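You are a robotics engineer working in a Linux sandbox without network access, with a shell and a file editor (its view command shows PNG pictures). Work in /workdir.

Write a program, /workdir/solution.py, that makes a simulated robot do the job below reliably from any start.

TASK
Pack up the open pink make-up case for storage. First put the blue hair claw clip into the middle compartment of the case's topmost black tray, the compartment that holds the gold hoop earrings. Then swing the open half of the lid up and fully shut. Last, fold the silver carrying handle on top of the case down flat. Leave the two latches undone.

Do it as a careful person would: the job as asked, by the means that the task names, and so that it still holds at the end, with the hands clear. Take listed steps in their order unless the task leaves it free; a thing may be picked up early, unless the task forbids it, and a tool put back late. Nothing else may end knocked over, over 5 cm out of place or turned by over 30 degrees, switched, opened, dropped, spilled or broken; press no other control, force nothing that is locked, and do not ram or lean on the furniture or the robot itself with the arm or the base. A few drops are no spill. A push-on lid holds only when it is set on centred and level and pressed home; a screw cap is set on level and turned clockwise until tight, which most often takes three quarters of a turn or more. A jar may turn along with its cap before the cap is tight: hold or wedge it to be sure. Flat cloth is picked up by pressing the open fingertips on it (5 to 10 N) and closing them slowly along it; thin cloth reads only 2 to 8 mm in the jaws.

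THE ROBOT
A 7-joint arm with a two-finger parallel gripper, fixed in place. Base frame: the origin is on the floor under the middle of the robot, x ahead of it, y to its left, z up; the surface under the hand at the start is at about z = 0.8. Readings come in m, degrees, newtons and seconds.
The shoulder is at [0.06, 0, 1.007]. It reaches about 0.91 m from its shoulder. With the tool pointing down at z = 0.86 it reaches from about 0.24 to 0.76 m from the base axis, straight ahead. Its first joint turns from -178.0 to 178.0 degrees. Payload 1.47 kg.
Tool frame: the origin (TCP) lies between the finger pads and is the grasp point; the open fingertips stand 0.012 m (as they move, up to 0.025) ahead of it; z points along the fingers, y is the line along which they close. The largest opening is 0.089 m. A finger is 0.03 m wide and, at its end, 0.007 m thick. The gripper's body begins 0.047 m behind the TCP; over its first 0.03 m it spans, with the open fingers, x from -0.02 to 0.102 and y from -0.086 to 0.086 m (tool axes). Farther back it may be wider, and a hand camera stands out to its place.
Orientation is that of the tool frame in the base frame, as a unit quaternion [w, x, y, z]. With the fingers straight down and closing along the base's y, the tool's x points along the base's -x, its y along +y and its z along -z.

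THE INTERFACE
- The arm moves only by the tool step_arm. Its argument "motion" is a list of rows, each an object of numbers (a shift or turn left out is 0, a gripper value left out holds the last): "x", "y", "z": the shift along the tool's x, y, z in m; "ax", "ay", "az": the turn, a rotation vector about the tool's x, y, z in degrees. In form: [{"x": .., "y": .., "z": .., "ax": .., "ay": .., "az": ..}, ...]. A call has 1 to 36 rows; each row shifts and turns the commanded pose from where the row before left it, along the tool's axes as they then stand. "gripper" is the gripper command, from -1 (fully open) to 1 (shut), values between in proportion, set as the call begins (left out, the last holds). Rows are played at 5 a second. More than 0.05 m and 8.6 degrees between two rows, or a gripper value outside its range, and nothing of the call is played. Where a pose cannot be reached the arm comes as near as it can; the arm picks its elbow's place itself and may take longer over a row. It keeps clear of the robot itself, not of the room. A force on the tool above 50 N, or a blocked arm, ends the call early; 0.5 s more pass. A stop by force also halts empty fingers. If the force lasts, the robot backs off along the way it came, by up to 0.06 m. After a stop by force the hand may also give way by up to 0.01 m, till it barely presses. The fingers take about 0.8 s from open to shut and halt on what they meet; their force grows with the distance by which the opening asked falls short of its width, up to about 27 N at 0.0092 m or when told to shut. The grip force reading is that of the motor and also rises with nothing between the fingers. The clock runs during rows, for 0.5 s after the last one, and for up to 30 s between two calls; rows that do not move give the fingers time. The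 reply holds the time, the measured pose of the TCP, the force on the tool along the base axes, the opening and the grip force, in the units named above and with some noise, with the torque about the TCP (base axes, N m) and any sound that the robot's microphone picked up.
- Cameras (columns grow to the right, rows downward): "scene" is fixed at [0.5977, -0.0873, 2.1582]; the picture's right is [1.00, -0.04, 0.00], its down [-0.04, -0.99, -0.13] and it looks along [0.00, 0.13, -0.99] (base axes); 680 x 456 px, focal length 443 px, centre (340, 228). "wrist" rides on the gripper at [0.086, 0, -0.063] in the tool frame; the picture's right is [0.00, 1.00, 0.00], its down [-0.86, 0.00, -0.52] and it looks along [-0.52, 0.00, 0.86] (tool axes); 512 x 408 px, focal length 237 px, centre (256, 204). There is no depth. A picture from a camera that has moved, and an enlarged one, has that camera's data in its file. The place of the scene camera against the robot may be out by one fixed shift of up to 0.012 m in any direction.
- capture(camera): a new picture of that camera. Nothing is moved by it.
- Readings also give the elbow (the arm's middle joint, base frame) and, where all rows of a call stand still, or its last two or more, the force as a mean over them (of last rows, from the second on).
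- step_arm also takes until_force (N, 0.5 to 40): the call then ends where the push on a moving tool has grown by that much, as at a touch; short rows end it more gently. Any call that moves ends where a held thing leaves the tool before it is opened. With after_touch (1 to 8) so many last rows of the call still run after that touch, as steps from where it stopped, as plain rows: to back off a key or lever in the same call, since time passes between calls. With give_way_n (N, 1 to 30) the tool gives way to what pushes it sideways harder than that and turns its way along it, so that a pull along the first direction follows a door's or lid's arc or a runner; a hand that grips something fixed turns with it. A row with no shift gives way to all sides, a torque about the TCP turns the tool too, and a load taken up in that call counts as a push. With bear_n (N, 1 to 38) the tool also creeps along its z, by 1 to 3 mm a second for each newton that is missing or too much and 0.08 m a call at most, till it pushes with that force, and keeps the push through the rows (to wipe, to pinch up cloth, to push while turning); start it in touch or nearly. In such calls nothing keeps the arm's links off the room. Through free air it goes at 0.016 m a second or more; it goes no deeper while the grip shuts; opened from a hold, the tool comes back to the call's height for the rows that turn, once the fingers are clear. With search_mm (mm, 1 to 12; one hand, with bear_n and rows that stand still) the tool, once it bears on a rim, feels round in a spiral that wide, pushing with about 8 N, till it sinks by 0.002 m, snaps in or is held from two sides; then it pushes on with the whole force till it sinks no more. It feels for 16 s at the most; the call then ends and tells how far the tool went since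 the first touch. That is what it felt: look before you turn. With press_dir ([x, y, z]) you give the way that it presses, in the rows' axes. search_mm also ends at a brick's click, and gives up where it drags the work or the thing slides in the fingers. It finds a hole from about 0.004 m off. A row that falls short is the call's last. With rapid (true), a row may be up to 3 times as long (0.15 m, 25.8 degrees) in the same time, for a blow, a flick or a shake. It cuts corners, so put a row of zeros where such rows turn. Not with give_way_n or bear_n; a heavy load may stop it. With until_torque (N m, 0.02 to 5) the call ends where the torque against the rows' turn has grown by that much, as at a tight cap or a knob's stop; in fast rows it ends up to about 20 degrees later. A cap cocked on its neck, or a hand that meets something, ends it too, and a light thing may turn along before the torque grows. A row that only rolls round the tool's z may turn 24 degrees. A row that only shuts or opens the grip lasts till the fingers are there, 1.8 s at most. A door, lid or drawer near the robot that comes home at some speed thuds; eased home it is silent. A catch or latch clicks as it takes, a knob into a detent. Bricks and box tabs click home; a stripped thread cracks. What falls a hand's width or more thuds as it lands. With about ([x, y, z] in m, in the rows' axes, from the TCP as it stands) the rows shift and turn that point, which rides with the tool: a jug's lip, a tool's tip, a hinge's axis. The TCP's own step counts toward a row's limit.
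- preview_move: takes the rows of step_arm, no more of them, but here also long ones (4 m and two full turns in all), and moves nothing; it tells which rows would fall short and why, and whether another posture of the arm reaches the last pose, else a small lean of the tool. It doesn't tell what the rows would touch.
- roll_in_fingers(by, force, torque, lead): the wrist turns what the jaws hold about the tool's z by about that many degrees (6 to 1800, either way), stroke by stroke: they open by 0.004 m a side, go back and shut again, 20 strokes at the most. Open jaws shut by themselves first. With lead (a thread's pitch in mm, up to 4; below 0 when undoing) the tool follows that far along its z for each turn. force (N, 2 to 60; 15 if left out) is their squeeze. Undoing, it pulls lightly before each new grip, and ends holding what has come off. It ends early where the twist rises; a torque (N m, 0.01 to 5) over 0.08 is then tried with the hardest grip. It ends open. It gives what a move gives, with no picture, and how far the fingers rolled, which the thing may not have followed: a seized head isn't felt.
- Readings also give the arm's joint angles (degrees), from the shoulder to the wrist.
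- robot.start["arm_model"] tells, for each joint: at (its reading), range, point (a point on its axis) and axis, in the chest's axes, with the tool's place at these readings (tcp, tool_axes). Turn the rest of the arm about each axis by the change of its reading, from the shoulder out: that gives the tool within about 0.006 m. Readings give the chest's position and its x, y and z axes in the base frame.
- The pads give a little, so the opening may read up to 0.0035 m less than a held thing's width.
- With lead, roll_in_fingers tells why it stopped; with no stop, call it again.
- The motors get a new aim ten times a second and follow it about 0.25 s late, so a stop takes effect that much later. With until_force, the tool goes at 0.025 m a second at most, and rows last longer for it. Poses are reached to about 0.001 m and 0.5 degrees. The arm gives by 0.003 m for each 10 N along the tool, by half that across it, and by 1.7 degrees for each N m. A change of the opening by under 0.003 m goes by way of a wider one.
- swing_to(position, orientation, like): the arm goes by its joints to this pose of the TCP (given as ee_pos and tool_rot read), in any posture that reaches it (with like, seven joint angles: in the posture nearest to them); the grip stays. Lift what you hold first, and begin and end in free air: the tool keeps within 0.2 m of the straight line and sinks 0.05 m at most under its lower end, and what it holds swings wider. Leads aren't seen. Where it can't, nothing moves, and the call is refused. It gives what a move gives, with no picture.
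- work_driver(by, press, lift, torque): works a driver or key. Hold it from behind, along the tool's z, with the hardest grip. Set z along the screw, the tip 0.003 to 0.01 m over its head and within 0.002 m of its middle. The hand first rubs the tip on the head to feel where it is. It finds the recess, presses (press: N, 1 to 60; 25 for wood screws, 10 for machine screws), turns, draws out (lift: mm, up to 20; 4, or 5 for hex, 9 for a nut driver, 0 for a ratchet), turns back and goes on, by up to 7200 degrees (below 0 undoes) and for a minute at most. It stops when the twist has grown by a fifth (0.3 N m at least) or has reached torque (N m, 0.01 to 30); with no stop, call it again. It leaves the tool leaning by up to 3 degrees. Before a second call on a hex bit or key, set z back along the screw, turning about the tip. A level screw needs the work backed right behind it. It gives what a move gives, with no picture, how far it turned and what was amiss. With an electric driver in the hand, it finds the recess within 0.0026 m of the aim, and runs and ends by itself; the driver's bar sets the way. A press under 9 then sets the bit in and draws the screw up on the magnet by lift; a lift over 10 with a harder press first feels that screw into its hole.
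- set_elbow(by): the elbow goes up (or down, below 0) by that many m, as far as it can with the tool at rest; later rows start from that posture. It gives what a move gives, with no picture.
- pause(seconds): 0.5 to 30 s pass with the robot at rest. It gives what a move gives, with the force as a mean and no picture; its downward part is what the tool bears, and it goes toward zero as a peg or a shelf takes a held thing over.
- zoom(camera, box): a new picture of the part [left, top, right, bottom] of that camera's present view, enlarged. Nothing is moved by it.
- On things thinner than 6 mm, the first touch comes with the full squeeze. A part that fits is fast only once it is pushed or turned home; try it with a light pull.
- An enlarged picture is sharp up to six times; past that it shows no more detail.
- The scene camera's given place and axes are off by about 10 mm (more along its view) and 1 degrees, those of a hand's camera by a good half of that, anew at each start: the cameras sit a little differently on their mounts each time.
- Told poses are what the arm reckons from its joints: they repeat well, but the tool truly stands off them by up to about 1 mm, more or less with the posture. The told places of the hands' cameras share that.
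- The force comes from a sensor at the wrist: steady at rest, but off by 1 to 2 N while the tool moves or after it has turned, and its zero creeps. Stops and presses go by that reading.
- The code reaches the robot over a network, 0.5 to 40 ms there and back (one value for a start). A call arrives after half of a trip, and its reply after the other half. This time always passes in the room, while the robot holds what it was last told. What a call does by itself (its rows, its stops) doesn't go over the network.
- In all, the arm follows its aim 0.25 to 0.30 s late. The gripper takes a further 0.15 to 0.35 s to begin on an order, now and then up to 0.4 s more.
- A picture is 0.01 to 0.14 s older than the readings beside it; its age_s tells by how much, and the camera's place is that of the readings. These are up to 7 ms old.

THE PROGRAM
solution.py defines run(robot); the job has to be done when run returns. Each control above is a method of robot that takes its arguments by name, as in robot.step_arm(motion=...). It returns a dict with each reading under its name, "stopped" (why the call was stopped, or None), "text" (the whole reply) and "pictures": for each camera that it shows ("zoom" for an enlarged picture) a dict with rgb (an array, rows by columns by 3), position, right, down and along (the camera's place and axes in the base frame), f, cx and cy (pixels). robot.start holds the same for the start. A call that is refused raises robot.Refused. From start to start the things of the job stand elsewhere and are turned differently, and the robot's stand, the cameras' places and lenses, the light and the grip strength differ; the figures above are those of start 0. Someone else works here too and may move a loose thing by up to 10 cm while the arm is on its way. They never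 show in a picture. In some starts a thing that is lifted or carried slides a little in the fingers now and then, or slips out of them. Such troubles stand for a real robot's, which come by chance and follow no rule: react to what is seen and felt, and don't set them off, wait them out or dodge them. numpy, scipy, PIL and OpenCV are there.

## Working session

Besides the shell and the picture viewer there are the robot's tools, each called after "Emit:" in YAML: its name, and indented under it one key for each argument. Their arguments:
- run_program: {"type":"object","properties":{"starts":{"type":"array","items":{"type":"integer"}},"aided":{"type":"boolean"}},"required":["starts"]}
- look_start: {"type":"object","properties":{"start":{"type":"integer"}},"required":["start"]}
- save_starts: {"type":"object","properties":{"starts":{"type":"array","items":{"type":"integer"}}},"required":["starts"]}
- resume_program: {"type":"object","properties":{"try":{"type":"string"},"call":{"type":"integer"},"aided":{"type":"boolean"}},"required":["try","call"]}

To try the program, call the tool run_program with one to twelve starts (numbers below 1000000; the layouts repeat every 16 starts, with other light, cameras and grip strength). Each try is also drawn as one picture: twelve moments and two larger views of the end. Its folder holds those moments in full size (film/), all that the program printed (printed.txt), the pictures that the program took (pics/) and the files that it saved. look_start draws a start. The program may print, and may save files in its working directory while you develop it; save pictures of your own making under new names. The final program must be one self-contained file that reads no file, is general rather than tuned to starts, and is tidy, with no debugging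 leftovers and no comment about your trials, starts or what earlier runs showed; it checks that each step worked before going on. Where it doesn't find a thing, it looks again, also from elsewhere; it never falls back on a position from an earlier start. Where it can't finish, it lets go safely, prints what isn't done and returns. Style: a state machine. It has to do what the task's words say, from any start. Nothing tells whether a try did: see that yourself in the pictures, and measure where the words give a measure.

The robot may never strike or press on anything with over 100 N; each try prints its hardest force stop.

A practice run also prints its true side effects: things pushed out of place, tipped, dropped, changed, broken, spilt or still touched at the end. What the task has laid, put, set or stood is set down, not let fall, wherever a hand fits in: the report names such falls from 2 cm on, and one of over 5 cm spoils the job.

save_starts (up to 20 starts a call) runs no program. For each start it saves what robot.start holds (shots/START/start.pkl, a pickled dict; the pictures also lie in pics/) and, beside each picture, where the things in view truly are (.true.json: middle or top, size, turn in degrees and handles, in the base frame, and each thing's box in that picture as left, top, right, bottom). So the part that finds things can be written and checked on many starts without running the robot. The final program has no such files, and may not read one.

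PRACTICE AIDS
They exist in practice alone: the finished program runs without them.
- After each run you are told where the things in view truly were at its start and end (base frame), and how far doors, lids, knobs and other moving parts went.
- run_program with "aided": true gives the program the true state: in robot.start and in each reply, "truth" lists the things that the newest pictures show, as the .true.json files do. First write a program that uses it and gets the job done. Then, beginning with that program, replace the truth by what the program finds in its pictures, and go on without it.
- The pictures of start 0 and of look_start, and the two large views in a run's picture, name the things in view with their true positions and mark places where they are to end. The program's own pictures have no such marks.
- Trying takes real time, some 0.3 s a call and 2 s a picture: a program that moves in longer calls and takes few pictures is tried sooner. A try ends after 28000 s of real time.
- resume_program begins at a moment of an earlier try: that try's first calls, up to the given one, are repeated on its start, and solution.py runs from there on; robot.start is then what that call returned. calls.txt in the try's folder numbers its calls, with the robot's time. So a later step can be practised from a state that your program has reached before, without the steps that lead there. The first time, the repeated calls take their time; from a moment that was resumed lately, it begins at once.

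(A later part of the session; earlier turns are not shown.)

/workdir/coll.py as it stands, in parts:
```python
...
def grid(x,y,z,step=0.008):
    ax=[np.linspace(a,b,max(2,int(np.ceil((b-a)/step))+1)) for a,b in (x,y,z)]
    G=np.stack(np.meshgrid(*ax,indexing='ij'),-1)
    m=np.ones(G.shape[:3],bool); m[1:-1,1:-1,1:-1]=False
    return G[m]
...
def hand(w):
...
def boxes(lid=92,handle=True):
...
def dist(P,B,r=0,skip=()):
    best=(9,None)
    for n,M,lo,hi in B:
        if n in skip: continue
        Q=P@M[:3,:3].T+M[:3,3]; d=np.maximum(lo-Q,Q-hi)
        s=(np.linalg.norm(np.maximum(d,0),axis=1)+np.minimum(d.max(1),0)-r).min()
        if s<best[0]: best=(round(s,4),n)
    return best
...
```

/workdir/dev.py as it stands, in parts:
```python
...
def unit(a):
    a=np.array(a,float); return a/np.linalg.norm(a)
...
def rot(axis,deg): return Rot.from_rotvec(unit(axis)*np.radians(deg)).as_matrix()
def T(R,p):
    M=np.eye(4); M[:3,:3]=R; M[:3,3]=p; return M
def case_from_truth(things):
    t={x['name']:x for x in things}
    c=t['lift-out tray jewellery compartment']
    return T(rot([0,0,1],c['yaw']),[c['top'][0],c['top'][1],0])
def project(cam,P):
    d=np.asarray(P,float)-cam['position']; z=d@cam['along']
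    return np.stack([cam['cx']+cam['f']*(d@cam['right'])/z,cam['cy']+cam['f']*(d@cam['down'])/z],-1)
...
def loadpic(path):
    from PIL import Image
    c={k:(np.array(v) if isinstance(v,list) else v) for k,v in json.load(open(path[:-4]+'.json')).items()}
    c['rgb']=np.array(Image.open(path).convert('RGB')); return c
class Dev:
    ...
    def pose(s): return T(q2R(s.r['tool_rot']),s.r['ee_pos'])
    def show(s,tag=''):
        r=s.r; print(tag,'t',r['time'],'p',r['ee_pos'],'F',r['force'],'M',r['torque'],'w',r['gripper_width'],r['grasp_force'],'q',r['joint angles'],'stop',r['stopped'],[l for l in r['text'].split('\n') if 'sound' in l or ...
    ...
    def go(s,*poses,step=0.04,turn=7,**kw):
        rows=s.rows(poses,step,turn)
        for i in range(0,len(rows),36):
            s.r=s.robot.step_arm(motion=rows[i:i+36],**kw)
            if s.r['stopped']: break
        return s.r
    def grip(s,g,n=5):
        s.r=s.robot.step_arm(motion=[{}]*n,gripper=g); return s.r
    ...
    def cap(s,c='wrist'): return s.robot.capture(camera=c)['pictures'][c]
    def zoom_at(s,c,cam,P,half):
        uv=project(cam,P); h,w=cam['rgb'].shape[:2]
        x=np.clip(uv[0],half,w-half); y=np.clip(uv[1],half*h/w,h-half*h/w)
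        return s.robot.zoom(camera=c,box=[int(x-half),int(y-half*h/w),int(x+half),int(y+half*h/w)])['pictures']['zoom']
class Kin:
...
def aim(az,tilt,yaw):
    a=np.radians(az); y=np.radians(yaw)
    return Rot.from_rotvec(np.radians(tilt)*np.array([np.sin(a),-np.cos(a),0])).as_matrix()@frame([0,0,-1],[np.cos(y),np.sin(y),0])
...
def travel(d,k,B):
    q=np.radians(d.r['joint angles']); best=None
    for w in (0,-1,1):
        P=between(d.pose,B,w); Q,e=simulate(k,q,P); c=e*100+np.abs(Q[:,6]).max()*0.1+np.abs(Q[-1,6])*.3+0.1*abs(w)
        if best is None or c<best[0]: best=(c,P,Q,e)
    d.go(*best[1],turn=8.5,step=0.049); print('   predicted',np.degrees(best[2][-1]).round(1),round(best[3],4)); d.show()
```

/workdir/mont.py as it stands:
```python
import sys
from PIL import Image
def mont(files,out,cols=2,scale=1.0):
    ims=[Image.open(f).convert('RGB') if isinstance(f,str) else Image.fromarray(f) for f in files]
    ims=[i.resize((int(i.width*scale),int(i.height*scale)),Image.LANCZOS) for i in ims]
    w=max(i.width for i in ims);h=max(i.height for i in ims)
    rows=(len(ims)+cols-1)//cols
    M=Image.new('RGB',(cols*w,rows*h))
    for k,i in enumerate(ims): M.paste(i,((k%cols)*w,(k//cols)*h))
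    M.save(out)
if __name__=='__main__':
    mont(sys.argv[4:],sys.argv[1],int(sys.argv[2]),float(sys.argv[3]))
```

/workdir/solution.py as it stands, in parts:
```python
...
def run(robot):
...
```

View /tmp/m.png

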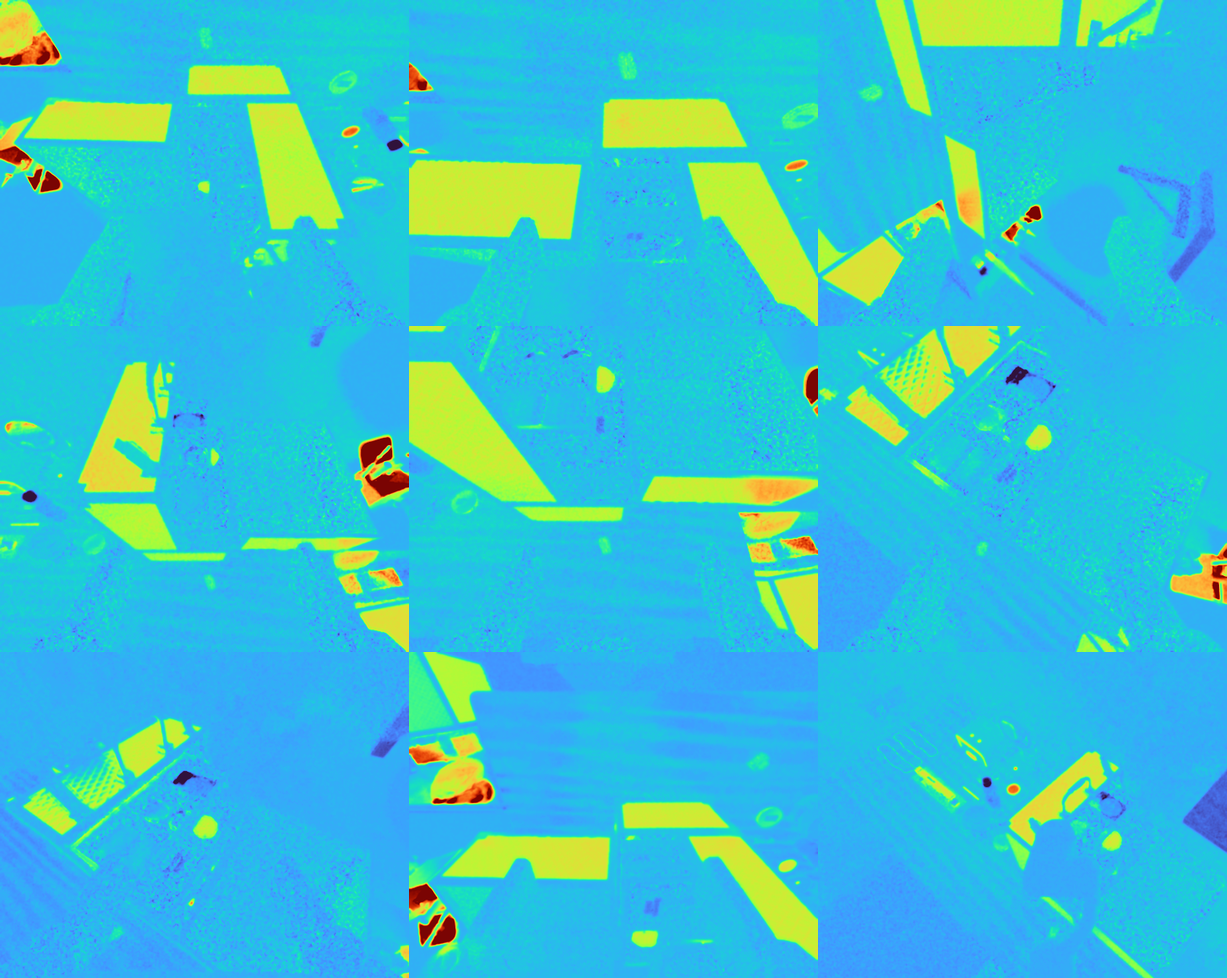

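```bash
cd /workdir; cat > fitdims.py <<'EOF'
import sys; sys.path.insert(0,'/workdir')
from dev import *; import cv2
from scipy.optimize import least_squares
from scipy.ndimage import map_coordinates, gaussian_filter1d
def pink(rgb):
    f=cv2.GaussianBlur(rgb.astype(np.float32),(0,0),0.7); return (f[...,0]+f[...,2]-2*f[...,1])/(f.sum(2)/3+20)
names='L zt a v0 v1 z0 z1 b z2 z3 ang tv0 tv1'.split()
D0=np.array([.19,1.258,.174,.016,.12,.974,1.242,.12,.818,.942,92,.016,.12])
def panels(D):
    L,zt,a,v0,v1,z0,z1,b,z2,z3,ang,tv0,tv1=D
    piv=np.array([0,-0.139,0.958]);R=rot([1,0,0],ang)
    P=[[[-a,tv0,zt],[a,tv0,zt],[a,tv1,zt],[-a,tv1,zt]],[[-L,v0,z0],[-L,v0,z1],[-L,v1,z1],[-L,v1,z0]],[[-L,-b,z2],[-L,-b,z3],[-L,b,z3],[-L,b,z2]],
       (np.array([[-L,-v1,z0],[-L,-v1,z1],[-L,-v0,z1],[-L,-v0,z0]])-piv)@R.T+piv]
    return np.array(P,float)
t=np.linspace(.15,.85,12)[:,None]
def samples(D):
    X=[];Tn=[];N=[];Ce=[]
    for P in panels(D):
        n=unit(np.cross(P[1]-P[0],P[2]-P[1]))
        for i in range(4):
            X.append(P[i]+(P[(i+1)%4]-P[i])*t); Tn+=[unit(P[(i+1)%4]-P[i])]*len(t); N+=[n]*len(t); Ce+=[P.mean(0)]*len(t)
    return np.vstack(X),np.array(Tn),np.array(N),np.array(Ce)
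def fix(cam,e):
    A=np.c_[cam['right'],cam['down'],cam['along']]; B=A@Rot.from_rotvec(e[3:]).as_matrix()
    return dict(cam,position=cam['position']+A@e[:3],right=B[:,0],down=B[:,1],along=B[:,2])
def tf(M,P): return P@M[:3,:3].T+M[:3,3]
def measure(cam,C,D,R):
    X,Tn,N,Ce=samples(D); X=tf(C,X);Ce=tf(C,Ce);Tn=Tn@C[:3,:3].T;N=N@C[:3,:3].T
    v=cam['position']-X; face=(v*N).sum(1)/np.linalg.norm(v,axis=1)
    p=project(cam,X); d=project(cam,X+1e-3*Tn)-p; n=d[:,::-1]*[1,-1]; n/=np.linalg.norm(n,axis=1)[:,None]
    n*=np.sign(((p-project(cam,Ce))*n).sum(1))[:,None]
    s=np.arange(-R-3,R+3.01,0.25); G=p[:,None]+s[None,:,None]*n[:,None]
    V=map_coordinates(cam['pink'],[G[...,1]-.5,G[...,0]-.5],order=1,cval=np.nan)
    g=-gaussian_filter1d(V,4,axis=1,order=1)[:,12:-12]*4; ok=np.isfinite(g).all(1); g=np.nan_to_num(g); j=g.argmax(1)
    ok&=(g.max(1)>0.05)&(face>0.25)&(j>0)&(j<g.shape[1]-1)&(-v@cam['along']>0.05)
    return np.where(ok)[0],(p+s[12:-12][j][:,None]*n)[ok],n[ok]
def load(run):
    fs=sorted(glob.glob(run+'/pics/*wrist.png')); cams=[loadpic(f) for f in fs]
    for c in cams: c['pink']=pink(c['rgb'])
    s=int(run.split('start')[1])%16
    return cams,case_from_truth(json.load(open(f'shots/{s}/pics/000_scene.true.json'))['things'])
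if __name__=='__main__':
    runs=[load(r) for r in sys.argv[1:]]
    x=np.r_[D0,np.zeros(6*len(runs))]; nD=len(D0)
    for R in (12,8,4,3,3):
        obs=[[measure(fix(c,x[nD+6*i:][:6]),C,x[:nD],R) for c in cams] for i,(cams,C) in enumerate(runs)]
        def res(x):
            X=samples(x[:nD])[0]; o=[]
            for i,(cams,C) in enumerate(runs):
                e=x[nD+6*i:][:6]
                for c,(idx,p,n) in zip(cams,obs[i]): o.append(((project(fix(c,e),tf(C,X[idx]))-p)*n).sum(1))
            return np.concatenate(o)
        r=least_squares(res,x,loss='cauchy',f_scale=R/6,x_scale='jac'); x=r.x
        print(R,len(r.fun),np.median(np.abs(r.fun)),np.mean(np.abs(r.fun)<1))
    print(dict(zip(names,x[:nD].round(4).tolist()))); E=x[nD:].reshape(-1,6); print(np.c_[E[:,:3]*1000,np.degrees(E[:,3:])].round(2))
    pickle.dump(dict(zip(sys.argv[1:],E)),open('/tmp/mounts.pkl','wb'))
EOF
python3 fitdims.py runs/006_start9 runs/006_start10 runs/004_start0
```

```text
12 1732 0.5384568201068771 0.8100461893764435
8 1746 0.49831783674687147 0.8213058419243986
4 1733 0.3896893751009178 0.8113098672821697
3 1718 0.39884891127008115 0.8166472642607684
3 1702 0.29265807532815125 0.8166862514688602
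{'L': 0.1891, 'zt': 1.2567, 'a': 0.1764, 'v0': 0.0138, 'v1': 0.1238, 'z0': 0.9711, 'z1': 1.2449, 'b': 0.1199, 'z2': 0.816, 'z3': 0.9394, 'ang': 91.8445, 'tv0': 0.0149, 'tv1': 0.1251}
[[-1.75 -3.3   1.7   0.12  0.16  0.08]
 [-0.44 -2.23 -0.4  -0.05 -0.57 -0.17]
 [ 3.91 -0.55 -4.85 -0.09 -0.13 -0.36]]
```

```bash
cd /workdir; cat >> fitdims.py <<'EOF'
    ids=np.concatenate([o[0] for ob in obs for o in ob])//len(t); view=np.concatenate([np.full(len(o[0]),j) for ob in obs for j,o in enumerate(ob)])
    for e in range(16):
        m=ids==e; print(e//4,e%4,m.sum(),[round(float(np.median(r.fun[m&(view==j)])),1) if (m&(view==j)).sum()>3 else None for j in range(7)])
EOF
python3 fitdims.py runs/006_start9 runs/006_start10 | tail -20
```

```text
3 1212 0.2973527197833725 0.8556105610561056
{'L': 0.1895, 'zt': 1.257, 'a': 0.1764, 'v0': 0.0127, 'v1': 0.123, 'z0': 0.9719, 'z1': 1.2457, 'b': 0.1201, 'z2': 0.8172, 'z3': 0.9402, 'ang': 92.1377, 'tv0': 0.0118, 'tv1': 0.1226}
[[-4.11 -3.98  1.08 -0.01  0.4   0.13]
 [-1.15 -2.22 -1.24 -0.07 -0.53 -0.08]]
0 0 28 [None, None, None, None, -0.2, None, 0.6]
0 1 5 [None, None, None, None, -0.2, None, None]
0 2 15 [None, None, None, None, 0.1, None, None]
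0 3 56 [None, None, None, -0.2, -0.1, None, 0.1]
1 0 113 [-0.1, 0.0, 0.0, -0.2, 0.5, 0.0, None]
1 1 47 [None, -0.0, None, 0.3, -1.3, 0.1, None]
1 2 90 [-1.0, -0.2, -0.3, None, 0.2, -0.4, None]
1 3 101 [0.0, 0.2, -0.3, -0.0, None, 0.4, None]
2 0 103 [-0.3, -0.0, -0.3, 0.5, None, 0.2, None]
2 1 108 [-0.3, 0.1, -0.1, 0.1, None, -0.0, None]
2 2 73 [0.5, 0.2, 0.2, None, None, 0.0, None]
2 3 84 [0.2, -0.2, -0.1, 0.2, None, None, None]
3 0 101 [0.3, 0.5, 0.0, 0.3, None, 0.5, None]
3 1 64 [None, -0.0, None, -0.0, None, -0.7, None]
3 2 109 [0.5, 0.2, 0.0, 0.2, -0.8, 0.5, None]
3 3 115 [0.0, -0.2, -0.4, -0.8, 0.5, -0.9, None]
```

```bash
cd /workdir; cat > /tmp/t.py <<'EOF'
import sys; sys.path.insert(0,'/workdir')
from coll import *
from scipy.optimize import minimize
B=[b for b in boxes() if b[0] in('near','far','rim','end','back','roof','latch','handle')]
for w,clip in ((0.048,grid((-.0135,.0135),(-.0205,.0205),(.003,.034))),(0.034,grid((-.0205,.0205),(-.0135,.0135),(-.004,.028)))):
  F,H=hand(w); A=np.vstack([F,H,clip])
  for az,tilt in ((58,37),(50,35),(70,40)):
    x=np.array([5.,-14]); o=[]
    for z in (.03,.035,.045,.06,.08,.10,.12,.15):
        f=lambda x:-dist(tf(T(aim(az,tilt,az+180),[x[0]/1000,x[1]/1000,1.121+z]),A),B)[0]+1e-5*np.abs(x-x0).sum()
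        x0=x.copy(); r=minimize(f,x,method='Nelder-Mead',options=dict(initial_simplex=np.vstack([x,x+np.diag([-4,-4])]),maxfev=80)); x=r.x
        o.append((z,*x.round().astype(int).tolist(),round(float(-r.fun*1000))))
    print(w,az,tilt,o)
EOF
python3 /tmp/t.py
```

```text
0.048 58 37 [(0.03, 5, -14, 2), (0.035, 8, -14, 6), (0.045, 4, -16, 10), (0.06, -2, -22, 16), (0.08, -2, -36, 16), (0.1, -2, -47, 24), (0.12, 1405, -9036, 8896), (0.15, 1405, -9036, 9000)]
0.048 50 35 [(0.03, 5, -15, 0), (0.035, 5, -17, 3), (0.045, 5, -19, 5), (0.06, 3, -27, 11), (0.08, 3, -40, 9), (0.1, 3, -49, 19), (0.12, 3, -72, 35), (0.15, 1398, -9035, 8896)]
0.048 70 40 [(0.03, 9, -14, 1), (0.035, 9, -14, 5), (0.045, 4, -14, 11), (0.06, -1, -14, 16), (0.08, -1, -28, 24), (0.1, -1, -45, 28), (0.12, 2201, -8884, 8890), (0.15, 2201, -8884, 9000)]
0.034 58 37 [(0.03, 10, -11, 6), (0.035, 10, -14, 8), (0.045, 8, -17, 12), (0.06, 2, -22, 17), (0.08, 2, -35, 19), (0.1, 2, -43, 23), (0.12, 1410, -9032, 8896), (0.15, 1410, -9032, 9000)]
0.034 50 35 [(0.03, 5, -16, 2), (0.035, 5, -19, 4), (0.045, 5, -22, 7), (0.06, 5, -28, 14), (0.08, 5, -40, 13), (0.1, 5, -46, 20), (0.12, 5, -68, 36), (0.15, 1400, -9031, 8896)]
0.034 70 40 [(0.03, 10, -14, 4), (0.035, 10, -14, 8), (0.045, 6, -14, 15), (0.06, 1, -14, 20), (0.08, 1, -28, 26), (0.1, 1, -44, 26), (0.12, 1409, -9033, 8896), (0.15, 1409, -9033, 9000)]
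```

```bash
cd /workdir; cat > solution.py <<'EOF'
import sys; sys.path.insert(0,'/workdir')
from coll import *
def clip(r): 
    return [{k:v for k,v in x.items() if k in('name','centre','yaw','tilt','now','foot_top_z')} for x in r['truth'] if 'claw' in x['name']]
def run(robot):
    d=Dev(robot); C=case_from_truth(robot.start['truth']); k=Kin(robot.start); sc=robot.start['pictures']['scene']
    c=[x for x in robot.start['truth'] if x['name']=='hair claw clip'][0]
    yaw=c['yaw']; P=np.array(c['centre'])+0.006*np.array([-np.sin(np.radians(yaw)),np.cos(np.radians(yaw)),0])
    mode={114:'sides',140:'ends',-42:'wings'}[int(yaw)]
    ty=yaw if mode=='sides' else yaw+90
    ty=(ty+120)%180-120
    R=aim(0,0,ty); off={'sides':0.008,'ends':0.004,'wings':0.0}[mode]; h={'sides':0.028,'ends':0.036,'wings':0.048}[mode]; w={'sides':.027,'ends':.041,'wings':.022}[mode]
    G=T(R,P-off*R[:,0]); G[2,3]=0.8+h
    p=d.pose; p[:3,3]=[0.3,p[1,3]*.6,1.25]; d.go(p)
    travel(d,k,T(R,[0.3,0.15,1.15]))
    L=T(R,P-0.086*R[:,0]); L[2,3]=0.95; d.go(L); cam=d.cap(); d.zoom_at('wrist',cam,P,50)
    U=G.copy(); U[2,3]+=0.06; d.go(U,gripper=1-2*(w+0.024)/0.0888); cam=d.cap(); d.zoom_at('wrist',cam,P,70)
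    d.go(G,step=0.015); d.show('down')
    d.grip(1,7); d.show('shut'); cam=d.cap(); d.zoom_at('wrist',cam,P,80)
    d.go(U,step=0.015); d.show('up'); r=robot.capture(camera='wrist'); print(clip(r)); d.zoom_at('wrist',r['pictures']['wrist'],U[:3,3],80)
    Rp=aim(58,37,238)
    def at(u,v,z): return C@T(Rp,[u,v,1.121+z])
    d.go(C@T(R,[-0.33,-0.05,1.25])); d.show()
    travel(d,k,at(-0.28,-0.08,0.14))
    d.go(at(0,-0.07,0.13)); d.show(); d.cap()
    d.go(at(0,-0.045,0.10),at(0,-0.035,0.08),at(0,-0.022,0.06),step=0.015); d.grip(1,2); d.show('above')
    d.go(at(0.005,-0.016,0.045),at(0.008,-0.014,0.035),at(0.009,-0.013,0.022),step=0.003,until_force=3); d.show('touch')
    d.grip(1,3); d.show(); r=robot.capture(camera='wrist'); print(clip(r), np.linalg.inv(C)@d.pose[:,3]-[0,0,1.121,0])
    d.grip(1-2*(d.r['gripper_width']+0.009)/0.0888,6); d.show('open'); r=robot.capture(camera='wrist'); print(clip(r))
    d.go(at(0,-0.022,0.06),at(0,-0.035,0.08),at(0,-0.045,0.10),at(0,-0.07,0.13),step=0.015); d.show('out')
    d.go(at(-0.28,-0.08,0.14)); d.zoom_at('scene',sc,(C@[0,-0.02,1.13,1])[:3],60)
EOF
```

```text
(no output)
```

Emit:
run_program:
  starts: [15,3,6]
  aided: true

```text
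start 15: the program ran to its end; ended at 43 s after 30 calls; force stops 0; side effects: none; picture: runs/007_start15/film.png
truly, at the start (base frame, m): hair claw clip middle [0.322, 0.229, 0.816], turned 114.0 degrees; lift-out tray jewellery compartment top [0.672, 0.17, 1.121], turned 0.0 degrees; make-up case plain lid middle [0.672, -0.151, 0.992], turned to 92.0 degrees (shut 0.0, open 92.0); make-up case handle middle [0.672, 0.191, 1.324], turned to 0.0 degrees (shut 0.0, open 88.0); blotting sheet box middle [0.553, 0.136, 1.132], turned -1.0 degrees; make-up case left latch middle [0.532, 0.206, 1.288], turned to 120.0 degrees (shut 0.0, open 120.0); nail gem box middle [0.553, 0.204, 1.132], turned 1.0 degrees; eyeshadow palette lid middle [0.606, 0.108, 1.052], turned to -0.0 degrees (shut 0.0, open 120.0); eyeshadow palette middle [0.606, 0.108, 1.043], turned 1.0 degrees; hoop earring middle [0.677, 0.133, 1.123], turned 10.0 degrees; lift-out tray middle [0.672, 0.17, 1.144], turned 0.0 degrees; hoop earring middle [0.668, 0.201, 1.123], turned -90.0 degrees; earring card middle [0.672, 0.198, 1.121], turned 14.0 degrees; make-up case upper plain-side tray middle [0.672, 0.107, 1.045], slid to 0.0 (shut 0.0, open 0.115); make-up case handle lid middle [0.672, 0.268, 1.14], turned to -0.0 degrees (shut 0.0, open 92.0); make-up case upper handle-side tray middle [0.672, 0.232, 1.045], slid to 0.0 (shut 0.0, open 0.115)
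truly, at the end (base frame, m): hair claw clip middle [0.696, 0.166, 1.14], turned 54.0 degrees; lift-out tray jewellery compartment top [0.672, 0.17, 1.121], turned 0.0 degrees; make-up case plain lid middle [0.672, -0.151, 0.992], turned to 92.0 degrees (shut 0.0, open 92.0); make-up case handle middle [0.672, 0.191, 1.324], turned to 0.0 degrees (shut 0.0, open 88.0); make-up case left latch middle [0.532, 0.206, 1.288], turned to 120.0 degrees (shut 0.0, open 120.0); blotting sheet box middle [0.553, 0.136, 1.132], turned -1.0 degrees; nail gem box middle [0.553, 0.204, 1.132], turned 1.0 degrees; eyeshadow palette lid middle [0.606, 0.108, 1.052], turned to -0.0 degrees (shut 0.0, open 120.0); eyeshadow palette middle [0.606, 0.108, 1.043], turned 1.0 degrees; lift-out tray middle [0.672, 0.17, 1.144], turned 0.0 degrees; hoop earring middle [0.677, 0.134, 1.123], turned 10.0 degrees; hoop earring middle [0.668, 0.201, 1.123], turned -90.0 degrees; hair claw jaw middle [0.686, 0.174, 1.139], turned to -0.0 degrees (shut 0.0, open 50.0); earring card middle [0.672, 0.198, 1.121], turned 14.0 degrees; make-up case handle lid middle [0.672, 0.268, 1.14], turned to -0.0 degrees (shut 0.0, open 92.0); make-up case upper plain-side tray middle [0.672, 0.107, 1.045], slid to 0.0 (shut 0.0, open 0.115)
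truly, parts that move: make-up case plain lid turns from 0 (shut) to 92 (open) degrees: 92 at the start, 92 to 92 on the way, 92 at the end; make-up case handle turns from 0 (shut) to 88 (open) degrees: 0 at the start, 0 to 0 on the way, 0 at the end; make-up case left latch turns from 0 (shut) to 120 (open) degrees: 120 at the start, 120 to 120 on the way, 120 at the end; eyeshadow palette lid turns from 0 (shut) to 120 (open) degrees: -0 at the start, -0 to -0 on the way, -0 at the end; make-up case upper plain-side tray slides from 0 (shut) to 115 (open) mm: 0 at the start, 0 to 0 on the way, 0 at the end; make-up case handle lid turns from 0 (shut) to 92 (open) degrees: -0 at the start, -0 to -0 on the way, -0 at the end; make-up case upper handle-side tray slides from 0 (shut) to 115 (open) mm: 0 at the start, 0 to 0 on the way, 0 at the end; hair claw jaw turns from 0 (shut) to 50 (open) degrees: -0 at the start, -0 to -0 on the way, -0 at the end
-35.3, 10.8, 117.0, 6.3, 97.9, 89.9] stop None []
down t 15.8 p [0.3129, 0.235, 0.8283] F [0.0, 1.0, -0.3] M [-0.15, -0.01, 0.0] w 0.0508 0.1 q [12.1, -11.1, 31.8, 152.9, 9.8, 36.9, 101.8] stop None []
shut t 18.4 p [0.3127, 0.235, 0.8282] F [-0.1, 1.2, -0.2] M [-0.17, -0.01, 0.0] w 0.0241 27.8 q [12.1, -11.1, 31.8, 153.0, 9.9, 36.8, 101.8] stop None []
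up t 19.8 p [0.3134, 0.2336, 0.8883] F [0.1, 1.1, -0.4] M [-0.16, 0.02, -0.01] w 0.0241 27.6 q [13.6, -20.6, 28.7, 149.0, 12.9, 49.8, 98.2] stop None []
[{'name': 'hair claw clip', 'centre': [0.323, 0.228, 0.876], 'yaw': 114.0, 'tilt': 0, 'foot_top_z': [0.86, 0.892]}, {'name': 'hair claw jaw', 'centre': [0.311, 0.223, 0.874], 'now': -0.0}]
 t 22.4 p [0.3413, 0.122, 1.2502] F [0.4, 1.3, -0.7] M [-0.19, 0.03, 0.0] w 0.0241 27.5 q [8.3, -21.9, 9.9, 89.7, 3.6, 112.1, 84.9] stop None []
   predicted [ -4.  -35.9  -1.9 111.4  31.6  86.7 119.5] 0.0
 t 25.5 p [0.3915, 0.0898, 1.2624] F [0.2, 0.7, -0.1] M [-0.08, 0.03, -0.03] w 0.0241 27.7 q [-2.7, -36.2, -2.8, 111.6, 31.3, 86.2, 119.8] stop None []
 t 28.5 p [0.6724, 0.1009, 1.2516] F [0.0, 0.6, 0.0] M [-0.08, 0.0, -0.04] w 0.0241 27.7 q [-1.7, 20.3, -1.0, 55.2, 32.2, 85.1, 122.0] stop None []
above t 32.3 p [0.6725, 0.1469, 1.1789] F [0.2, 0.5, 0.1] M [-0.07, 0.04, -0.02] w 0.0241 27.8 q [3.7, 13.6, 0.3, 76.8, 30.8, 68.9, 120.2] stop None []
touch t 35.0 p [0.6784, 0.156, 1.1609] F [0.1, 0.1, 0.6] M [0.0, -0.03, -0.01] w 0.0241 27.7 q [4.3, 14.2, 0.8, 79.1, 31.6, 65.8, 118.8] stop stopped in row 11: the force on the tool changed by as much as was asked; the commanded pose now lies on the row's line, as far along as the tool got []
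 t 36.2 p [0.68, 0.156, 1.1609] F [0.0, -0.1, 0.3] M [0.0, 0.0, 0.01] w 0.0241 27.8 q [4.3, 14.5, 0.8, 78.7, 31.6, 65.9, 118.9] stop None []
[{'name': 'hair claw clip', 'centre': [0.685, 0.153, 1.146], 'yaw': 57.0, 'tilt': 37, 'foot_top_z': [1.121, 1.171]}, {'name': 'hair claw jaw', 'centre': [0.675, 0.161, 1.145], 'now': -0.0}] [ 0.008  -0.014   0.0399  1.    ]
open t 38.2 p [0.68, 0.156, 1.1609] F [-0.1, -0.1, -0.1] M [0.02, -0.01, 0.0] w 0.0335 0.0 q [4.3, 14.5, 0.8, 78.7, 31.6, 65.9, 118.9] stop None []
[{'name': 'hair claw clip', 'centre': [0.696, 0.166, 1.14], 'yaw': 54.0, 'tilt': 3, 'foot_top_z': [1.124, 1.156]}, {'name': 'hair claw jaw', 'centre': [0.686, 0.174, 1.139], 'now': -0.0}]
out t 40.5 p [0.6719, 0.0997, 1.251] F [0.1, 0.2, 0.1] M [-0.04, 0.02, 0.0] w 0.0335 0.1 q [-1.7, 20.2, -1.2, 55.5, 32.4, 85.3, 122.0] stop None []

start 3: the program ran to its end; ended at 42 s after 29 calls; force stops 0; side effects: none; picture: runs/007_start3/film.png
truly, at the start (base frame, m): hair claw clip middle [0.373, 0.45, 0.816], turned 140.0 degrees; lift-out tray jewellery compartment top [0.672, 0.22, 1.121], turned 0.0 degrees; make-up case plain lid middle [0.672, -0.101, 0.992], turned to 92.0 degrees (shut 0.0, open 92.0); make-up case handle middle [0.672, 0.241, 1.324], turned to 0.0 degrees (shut 0.0, open 88.0); blotting sheet box middle [0.553, 0.186, 1.132], turned -1.0 degrees; make-up case left latch middle [0.532, 0.256, 1.288], turned to 120.0 degrees (shut 0.0, open 120.0); nail gem box middle [0.553, 0.254, 1.132], turned 1.0 degrees; eyeshadow palette lid middle [0.606, 0.158, 1.052], turned to -0.0 degrees (shut 0.0, open 120.0); eyeshadow palette middle [0.606, 0.158, 1.043], turned 1.0 degrees; hoop earring middle [0.677, 0.183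, 1.123], turned 10.0 degrees; lift-out tray middle [0.672, 0.22, 1.144], turned 0.0 degrees; make-up case upper plain-side tray middle [0.672, 0.157, 1.045], slid to 0.0 (shut 0.0, open 0.115); earring card middle [0.672, 0.248, 1.121], turned 14.0 degrees; make-up case handle lid middle [0.672, 0.318, 1.14], turned to -0.0 degrees (shut 0.0, open 92.0); make-up case lower plain-side tray middle [0.672, 0.157, 0.981], slid to 0.0 (shut 0.0, open 0.115)
truly, at the end (base frame, m): hair claw clip middle [0.678, 0.199, 1.129], turned -22.0 degrees; lift-out tray jewellery compartment top [0.672, 0.22, 1.121], turned 0.0 degrees; make-up case plain lid middle [0.672, -0.101, 0.992], turned to 92.0 degrees (shut 0.0, open 92.0); make-up case handle middle [0.672, 0.241, 1.324], turned to 0.0 degrees (shut 0.0, open 88.0); make-up case left latch middle [0.532, 0.256, 1.288], turned to 120.0 degrees (shut 0.0, open 120.0); blotting sheet box middle [0.553, 0.186, 1.132], turned -1.0 degrees; nail gem box middle [0.553, 0.254, 1.132], turned 1.0 degrees; eyeshadow palette lid middle [0.606, 0.158, 1.052], turned to -0.0 degrees (shut 0.0, open 120.0); eyeshadow palette middle [0.606, 0.158, 1.043], turned 1.0 degrees; hair claw jaw middle [0.678, 0.198, 1.141], turned to -0.0 degrees (shut 0.0, open 50.0); lift-out tray middle [0.672, 0.22, 1.144], turned 0.0 degrees; hoop earring middle [0.677, 0.183, 1.123], turned 10.0 degrees; hoop earring middle [0.668, 0.25, 1.123], turned -90.0 degrees; earring card middle [0.672, 0.248, 1.121], turned 14.0 degrees; make-up case handle lid middle [0.672, 0.318, 1.14], turned to -0.0 degrees (shut 0.0, open 92.0); make-up case upper plain-side tray middle [0.672, 0.157, 1.045], slid to 0.0 (shut 0.0, open 0.115)
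truly, parts that move: make-up case plain lid turns from 0 (shut) to 92 (open) degrees: 92 at the start, 92 to 92 on the way, 92 at the end; make-up case handle turns from 0 (shut) to 88 (open) degrees: 0 at the start, 0 to 0 on the way, 0 at the end; make-up case left latch turns from 0 (shut) to 120 (open) degrees: 120 at the start, 120 to 120 on the way, 120 at the end; eyeshadow palette lid turns from 0 (shut) to 120 (open) degrees: -0 at the start, -0 to -0 on the way, -0 at the end; make-up case upper plain-side tray slides from 0 (shut) to 115 (open) mm: 0 at the start, 0 to 0 on the way, 0 at the end; make-up case handle lid turns from 0 (shut) to 92 (open) degrees: -0 at the start, -0 to -0 on the way, -0 at the end; make-up case lower plain-side tray slides from 0 (shut) to 115 (open) mm: 0 at the start, 0 to 0 on the way, 0 at the end; hair claw jaw turns from 0 (shut) to 50 (open) degrees: -0 at the start, -0 to 0.1 on the way, -0 at the end
1, 97.0, -18.0] stop None []
down t 10.8 p [0.3661, 0.4413, 0.8361] F [-0.4, 1.4, -2.2] M [-0.32, -0.01, -0.05] w 0.0648 0.0 q [38.8, 22.7, 17.8, 111.2, -9.1, 47.2, 11.5] stop None []
shut t 13.6 p [0.3659, 0.4416, 0.8365] F [-0.7, 1.7, -1.9] M [-0.34, -0.04, -0.06] w 0.04 28.1 q [38.8, 22.6, 17.8, 111.3, -9.0, 47.1, 11.5] stop None []
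up t 15.0 p [0.3661, 0.4431, 0.8965] F [-0.7, 1.6, -2.1] M [-0.33, -0.04, -0.05] w 0.04 28.2 q [38.3, 18.0, 18.9, 107.0, -7.0, 56.3, 10.3] stop None []
[{'name': 'hair claw clip', 'centre': [0.373, 0.451, 0.875], 'yaw': 140.0, 'tilt': 0, 'foot_top_z': [0.86, 0.891]}, {'name': 'hair claw jaw', 'centre': [0.364, 0.442, 0.874], 'now': -0.0}]
 t 18.0 p [0.3446, 0.17, 1.2494] F [-0.7, 1.7, -2.2] M [-0.35, -0.03, -0.06] w 0.04 27.8 q [24.8, -17.3, 4.4, 86.4, 1.3, 110.9, -20.4] stop None []
   predicted [-10.7 -36.8   7.9 111.8  36.8  85.5 121.7] 0.0
 t 24.6 p [0.3921, 0.1407, 1.2612] F [-0.9, 1.1, -0.6] M [-0.1, -0.08, -0.16] w 0.04 27.9 q [-8.8, -36.5, 6.8, 111.8, 36.2, 85.1, 122.1] stop None []
 t 27.5 p [0.6712, 0.1498, 1.2513] F [-1.1, 0.9, -0.8] M [-0.07, -0.12, -0.16] w 0.04 28.2 q [-5.6, 20.0, 13.2, 56.9, 24.2, 80.3, 128.7] stop None []
above t 31.2 p [0.6731, 0.1982, 1.1805] F [-1.0, 1.0, -0.7] M [-0.09, -0.12, -0.16] w 0.04 28.0 q [-2.0, 15.4, 14.2, 75.5, 24.9, 65.2, 127.1] stop None []
touch t 33.9 p [0.6788, 0.2055, 1.162] F [-0.3, -0.2, 0.6] M [0.02, 0.0, -0.01] w 0.04 27.9 q [-1.1, 16.0, 14.2, 77.8, 24.8, 61.9, 127.0] stop stopped in row 10: the force on the tool changed by as much as was asked; the commanded pose now lies on the row's line, as far along as the tool got []
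 t 35.0 p [0.6788, 0.2055, 1.162] F [-0.1, -0.2, 0.3] M [0.02, 0.01, 0.0] w 0.04 27.6 q [-1.1, 16.0, 14.2, 77.8, 24.8, 61.9, 127.0] stop None []
[{'name': 'hair claw clip', 'centre': [0.68, 0.209, 1.139], 'yaw': -32.0, 'tilt': 41, 'foot_top_z': [1.123, 1.155]}, {'name': 'hair claw jaw', 'centre': [0.686, 0.218, 1.146], 'now': -0.0}] [ 0.0068 -0.0145  0.041   1.    ]
open t 37.4 p [0.6789, 0.2046, 1.1621] F [-0.1, -0.1, 0.1] M [0.01, 0.0, -0.01] w 0.0488 0.1 q [-1.2, 15.9, 14.2, 77.9, 24.9, 61.9, 126.9] stop None []
[{'name': 'hair claw clip', 'centre': [0.678, 0.199, 1.129], 'yaw': -22.0, 'tilt': 103, 'foot_top_z': [1.119, 1.138]}, {'name': 'hair claw jaw', 'centre': [0.678, 0.198, 1.141], 'now': -0.0}]
out t 39.8 p [0.6712, 0.1509, 1.2502] F [-0.1, -0.1, 0.2] M [0.0, 0.0, 0.0] w 0.0488 0.0 q [-5.0, 19.6, 12.3, 57.6, 24.7, 79.9, 128.3] stop None []

start 6: the program ran to its end; ended at 39 s after 29 calls; force stops 0; side effects: none; picture: runs/007_start6/film.png
truly, at the start (base frame, m): hair claw clip middle [0.39, 0.197, 0.816], turned -42.0 degrees; lift-out tray jewellery compartment top [0.722, 0.12, 1.121], turned 0.0 degrees; make-up case plain lid middle [0.722, -0.201, 0.992], turned to 92.0 degrees (shut 0.0, open 92.0); make-up case handle middle [0.722, 0.141, 1.324], turned to 0.0 degrees (shut 0.0, open 88.0); make-up case left latch middle [0.582, 0.156, 1.288], turned to 120.0 degrees (shut 0.0, open 120.0); blotting sheet box middle [0.603, 0.086, 1.132], turned -1.0 degrees; nail gem box middle [0.603, 0.154, 1.132], turned 1.0 degrees; eyeshadow palette lid middle [0.656, 0.058, 1.052], turned to -0.0 degrees (shut 0.0, open 120.0); eyeshadow palette middle [0.656, 0.058, 1.043], turned 1.0 degrees; lift-out tray middle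 [0.722, 0.12, 1.144], turned 0.0 degrees; hoop earring middle [0.727, 0.083, 1.123], turned 10.0 degrees; earring card middle [0.722, 0.148, 1.121], turned 14.0 degrees; make-up case upper plain-side tray middle [0.722, 0.057, 1.045], slid to 0.0 (shut 0.0, open 0.115); make-up case handle lid middle [0.722, 0.218, 1.14], turned to -0.0 degrees (shut 0.0, open 92.0)
truly, at the end (base frame, m): hair claw clip middle [0.735, 0.106, 1.14], turned 166.0 degrees; lift-out tray jewellery compartment top [0.722, 0.12, 1.121], turned 0.0 degrees; make-up case plain lid middle [0.722, -0.201, 0.992], turned to 92.0 degrees (shut 0.0, open 92.0); make-up case handle middle [0.722, 0.141, 1.324], turned to 0.0 degrees (shut 0.0, open 88.0); make-up case left latch middle [0.582, 0.156, 1.288], turned to 120.0 degrees (shut 0.0, open 120.0); blotting sheet box middle [0.603, 0.086, 1.132], turned -1.0 degrees; nail gem box middle [0.603, 0.154, 1.132], turned 1.0 degrees; eyeshadow palette lid middle [0.656, 0.058, 1.052], turned to -0.0 degrees (shut 0.0, open 120.0); eyeshadow palette middle [0.656, 0.058, 1.043], turned 1.0 degrees; lift-out tray middle [0.722, 0.12, 1.144], turned 0.0 degrees; hoop earring middle [0.727, 0.083, 1.123], turned 10.0 degrees; hoop earring middle [0.718, 0.151, 1.123], turned -90.0 degrees; hair claw jaw middle [0.735, 0.11, 1.128], turned to -0.0 degrees (shut 0.0, open 50.0); earring card middle [0.722, 0.148, 1.121], turned 14.0 degrees; make-up case handle lid middle [0.722, 0.218, 1.14], turned to -0.0 degrees (shut 0.0, open 92.0); make-up case upper plain-side tray middle [0.722, 0.057, 1.045], slid to 0.0 (shut 0.0, open 0.115)
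truly, parts that move: make-up case plain lid turns from 0 (shut) to 92 (open) degrees: 92 at the start, 92 to 92 on the way, 92 at the end; make-up case handle turns from 0 (shut) to 88 (open) degrees: 0 at the start, 0 to 0 on the way, 0 at the end; make-up case left latch turns from 0 (shut) to 120 (open) degrees: 120 at the start, 120 to 120 on the way, 120 at the end; eyeshadow palette lid turns from 0 (shut) to 120 (open) degrees: -0 at the start, -0 to -0 on the way, -0 at the end; make-up case upper plain-side tray slides from 0 (shut) to 115 (open) mm: 0 at the start, 0 to 0 on the way, 0 at the end; make-up case handle lid turns from 0 (shut) to 92 (open) degrees: -0 at the start, -0 to -0 on the way, -0 at the end; hair claw jaw turns from 0 (shut) to 50 (open) degrees: -0 at the start, -0 to 2.1 on the way, -0 at the end; make-up case upper handle-side tray slides from 0 (shut) to 115 (open) mm: 0 at the start, 0 to 0 on the way, 0 at the end
.6] M [0.01, -0.06, -0.08] w 0.0199 27.8 q [36.3, -4.2, -5.3, 143.3, -0.1, 40.8, -17.0] stop None []
up t 15.0 p [0.3943, 0.2013, 0.9078] F [0.2, 0.0, -0.8] M [0.02, -0.06, -0.08] w 0.0199 27.8 q [35.8, -10.9, -4.7, 139.0, -1.1, 51.8, -16.1] stop None []
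[{'name': 'hair claw clip', 'centre': [0.39, 0.196, 0.876], 'yaw': -42.0, 'tilt': 0, 'foot_top_z': [0.86, 0.891]}, {'name': 'hair claw jaw', 'centre': [0.399, 0.206, 0.874], 'now': -0.0}]
 t 17.7 p [0.3907, 0.0702, 1.2508] F [-0.1, 0.1, -0.3] M [0.0, -0.05, -0.07] w 0.0199 27.4 q [31.5, -16.9, -13.8, 85.4, -4.5, 110.8, -31.1] stop None []
   predicted [ -0.3 -25.9  -9.9 103.7  29.6  86.9 114.5] 0.0
 t 24.2 p [0.4423, 0.0405, 1.2597] F [0.0, 0.0, -0.5] M [0.07, -0.03, -0.02] w 0.0199 27.6 q [-0.4, -25.8, -9.8, 103.6, 29.6, 87.0, 114.5] stop None []
 t 26.4 p [0.7038, 0.0491, 1.2512] F [0.1, -0.2, -1.0] M [0.13, -0.04, -0.02] w 0.0199 27.8 q [-6.6, 39.8, -6.8, 23.3, 39.1, 99.0, 123.5] stop None ['out of reach, approached as far as the arm can: row 7 (row 7: the arm is stretched; short by 0.019 m and 0.0 degrees)']
above t 29.4 p [0.7214, 0.0977, 1.1815] F [0.0, 0.1, -0.8] M [0.09, -0.04, -0.02] w 0.0199 28.2 q [1.3, 26.7, -5.4, 57.6, 35.4, 78.1, 116.9] stop None []
touch t 31.3 p [0.7258, 0.1034, 1.17] F [-0.1, 0.0, 0.8] M [0.01, -0.02, -0.01] w 0.0199 28.7 q [2.1, 27.2, -5.3, 58.6, 35.0, 76.6, 116.8] stop stopped in row 7: the force on the tool changed by as much as was asked; the commanded pose now lies on the row's line, as far along as the tool got []
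 t 32.5 p [0.7258, 0.1032, 1.17] F [-0.1, 0.1, 0.5] M [0.01, 0.0, 0.0] w 0.0199 27.9 q [2.0, 27.2, -5.3, 58.5, 35.0, 76.7, 116.8] stop None []
[{'name': 'hair claw clip', 'centre': [0.739, 0.122, 1.147], 'yaw': 148.0, 'tilt': 37, 'foot_top_z': [1.131, 1.163]}, {'name': 'hair claw jaw', 'centre': [0.733, 0.114, 1.138], 'now': 2.1}] [ 0.0038 -0.0168  0.049   1.    ]
open t 34.7 p [0.7258, 0.1032, 1.17] F [0.0, 0.1, 0.1] M [-0.03, 0.0, -0.01] w 0.0292 0.0 q [2.0, 27.2, -5.3, 58.6, 35.0, 76.7, 116.8] stop None []
[{'name': 'hair claw clip', 'centre': [0.741, 0.12, 1.146], 'yaw': 148.0, 'tilt': 36, 'foot_top_z': [1.127, 1.165]}, {'name': 'hair claw jaw', 'centre': [0.734, 0.113, 1.137], 'now': -0.0}]
out t 36.8 p [0.7208, 0.0635, 1.2344] F [0.0, -0.2, 0.2] M [0.0, 0.0, 0.01] w 0.0292 0.1 q [-7.0, 41.0, 2.0, 24.9, 31.6, 94.6, 124.3] stop None ['out of reach, approached as far as the arm can: row 7 (row 7: the arm is stretched; short by 0.008 m and 0.0 degrees)']
```

```bash
cd /workdir; P=runs/007_start15/pics; ls $P/*.png | xargs -n1 basename | tr '\n' ' '; python3 mont.py /tmp/m.png 4 0.65 $(ls $P/*.png | tail -n +3)
```

```text
000_scene.png 000_wrist.png 006_wrist.png 007_zoom.png 009_wrist.png 010_zoom.png 014_wrist.png 015_zoom.png 017_wrist.png 018_zoom.png 024_wrist.png 030_wrist.png 032_wrist.png 036_zoom.png 
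```

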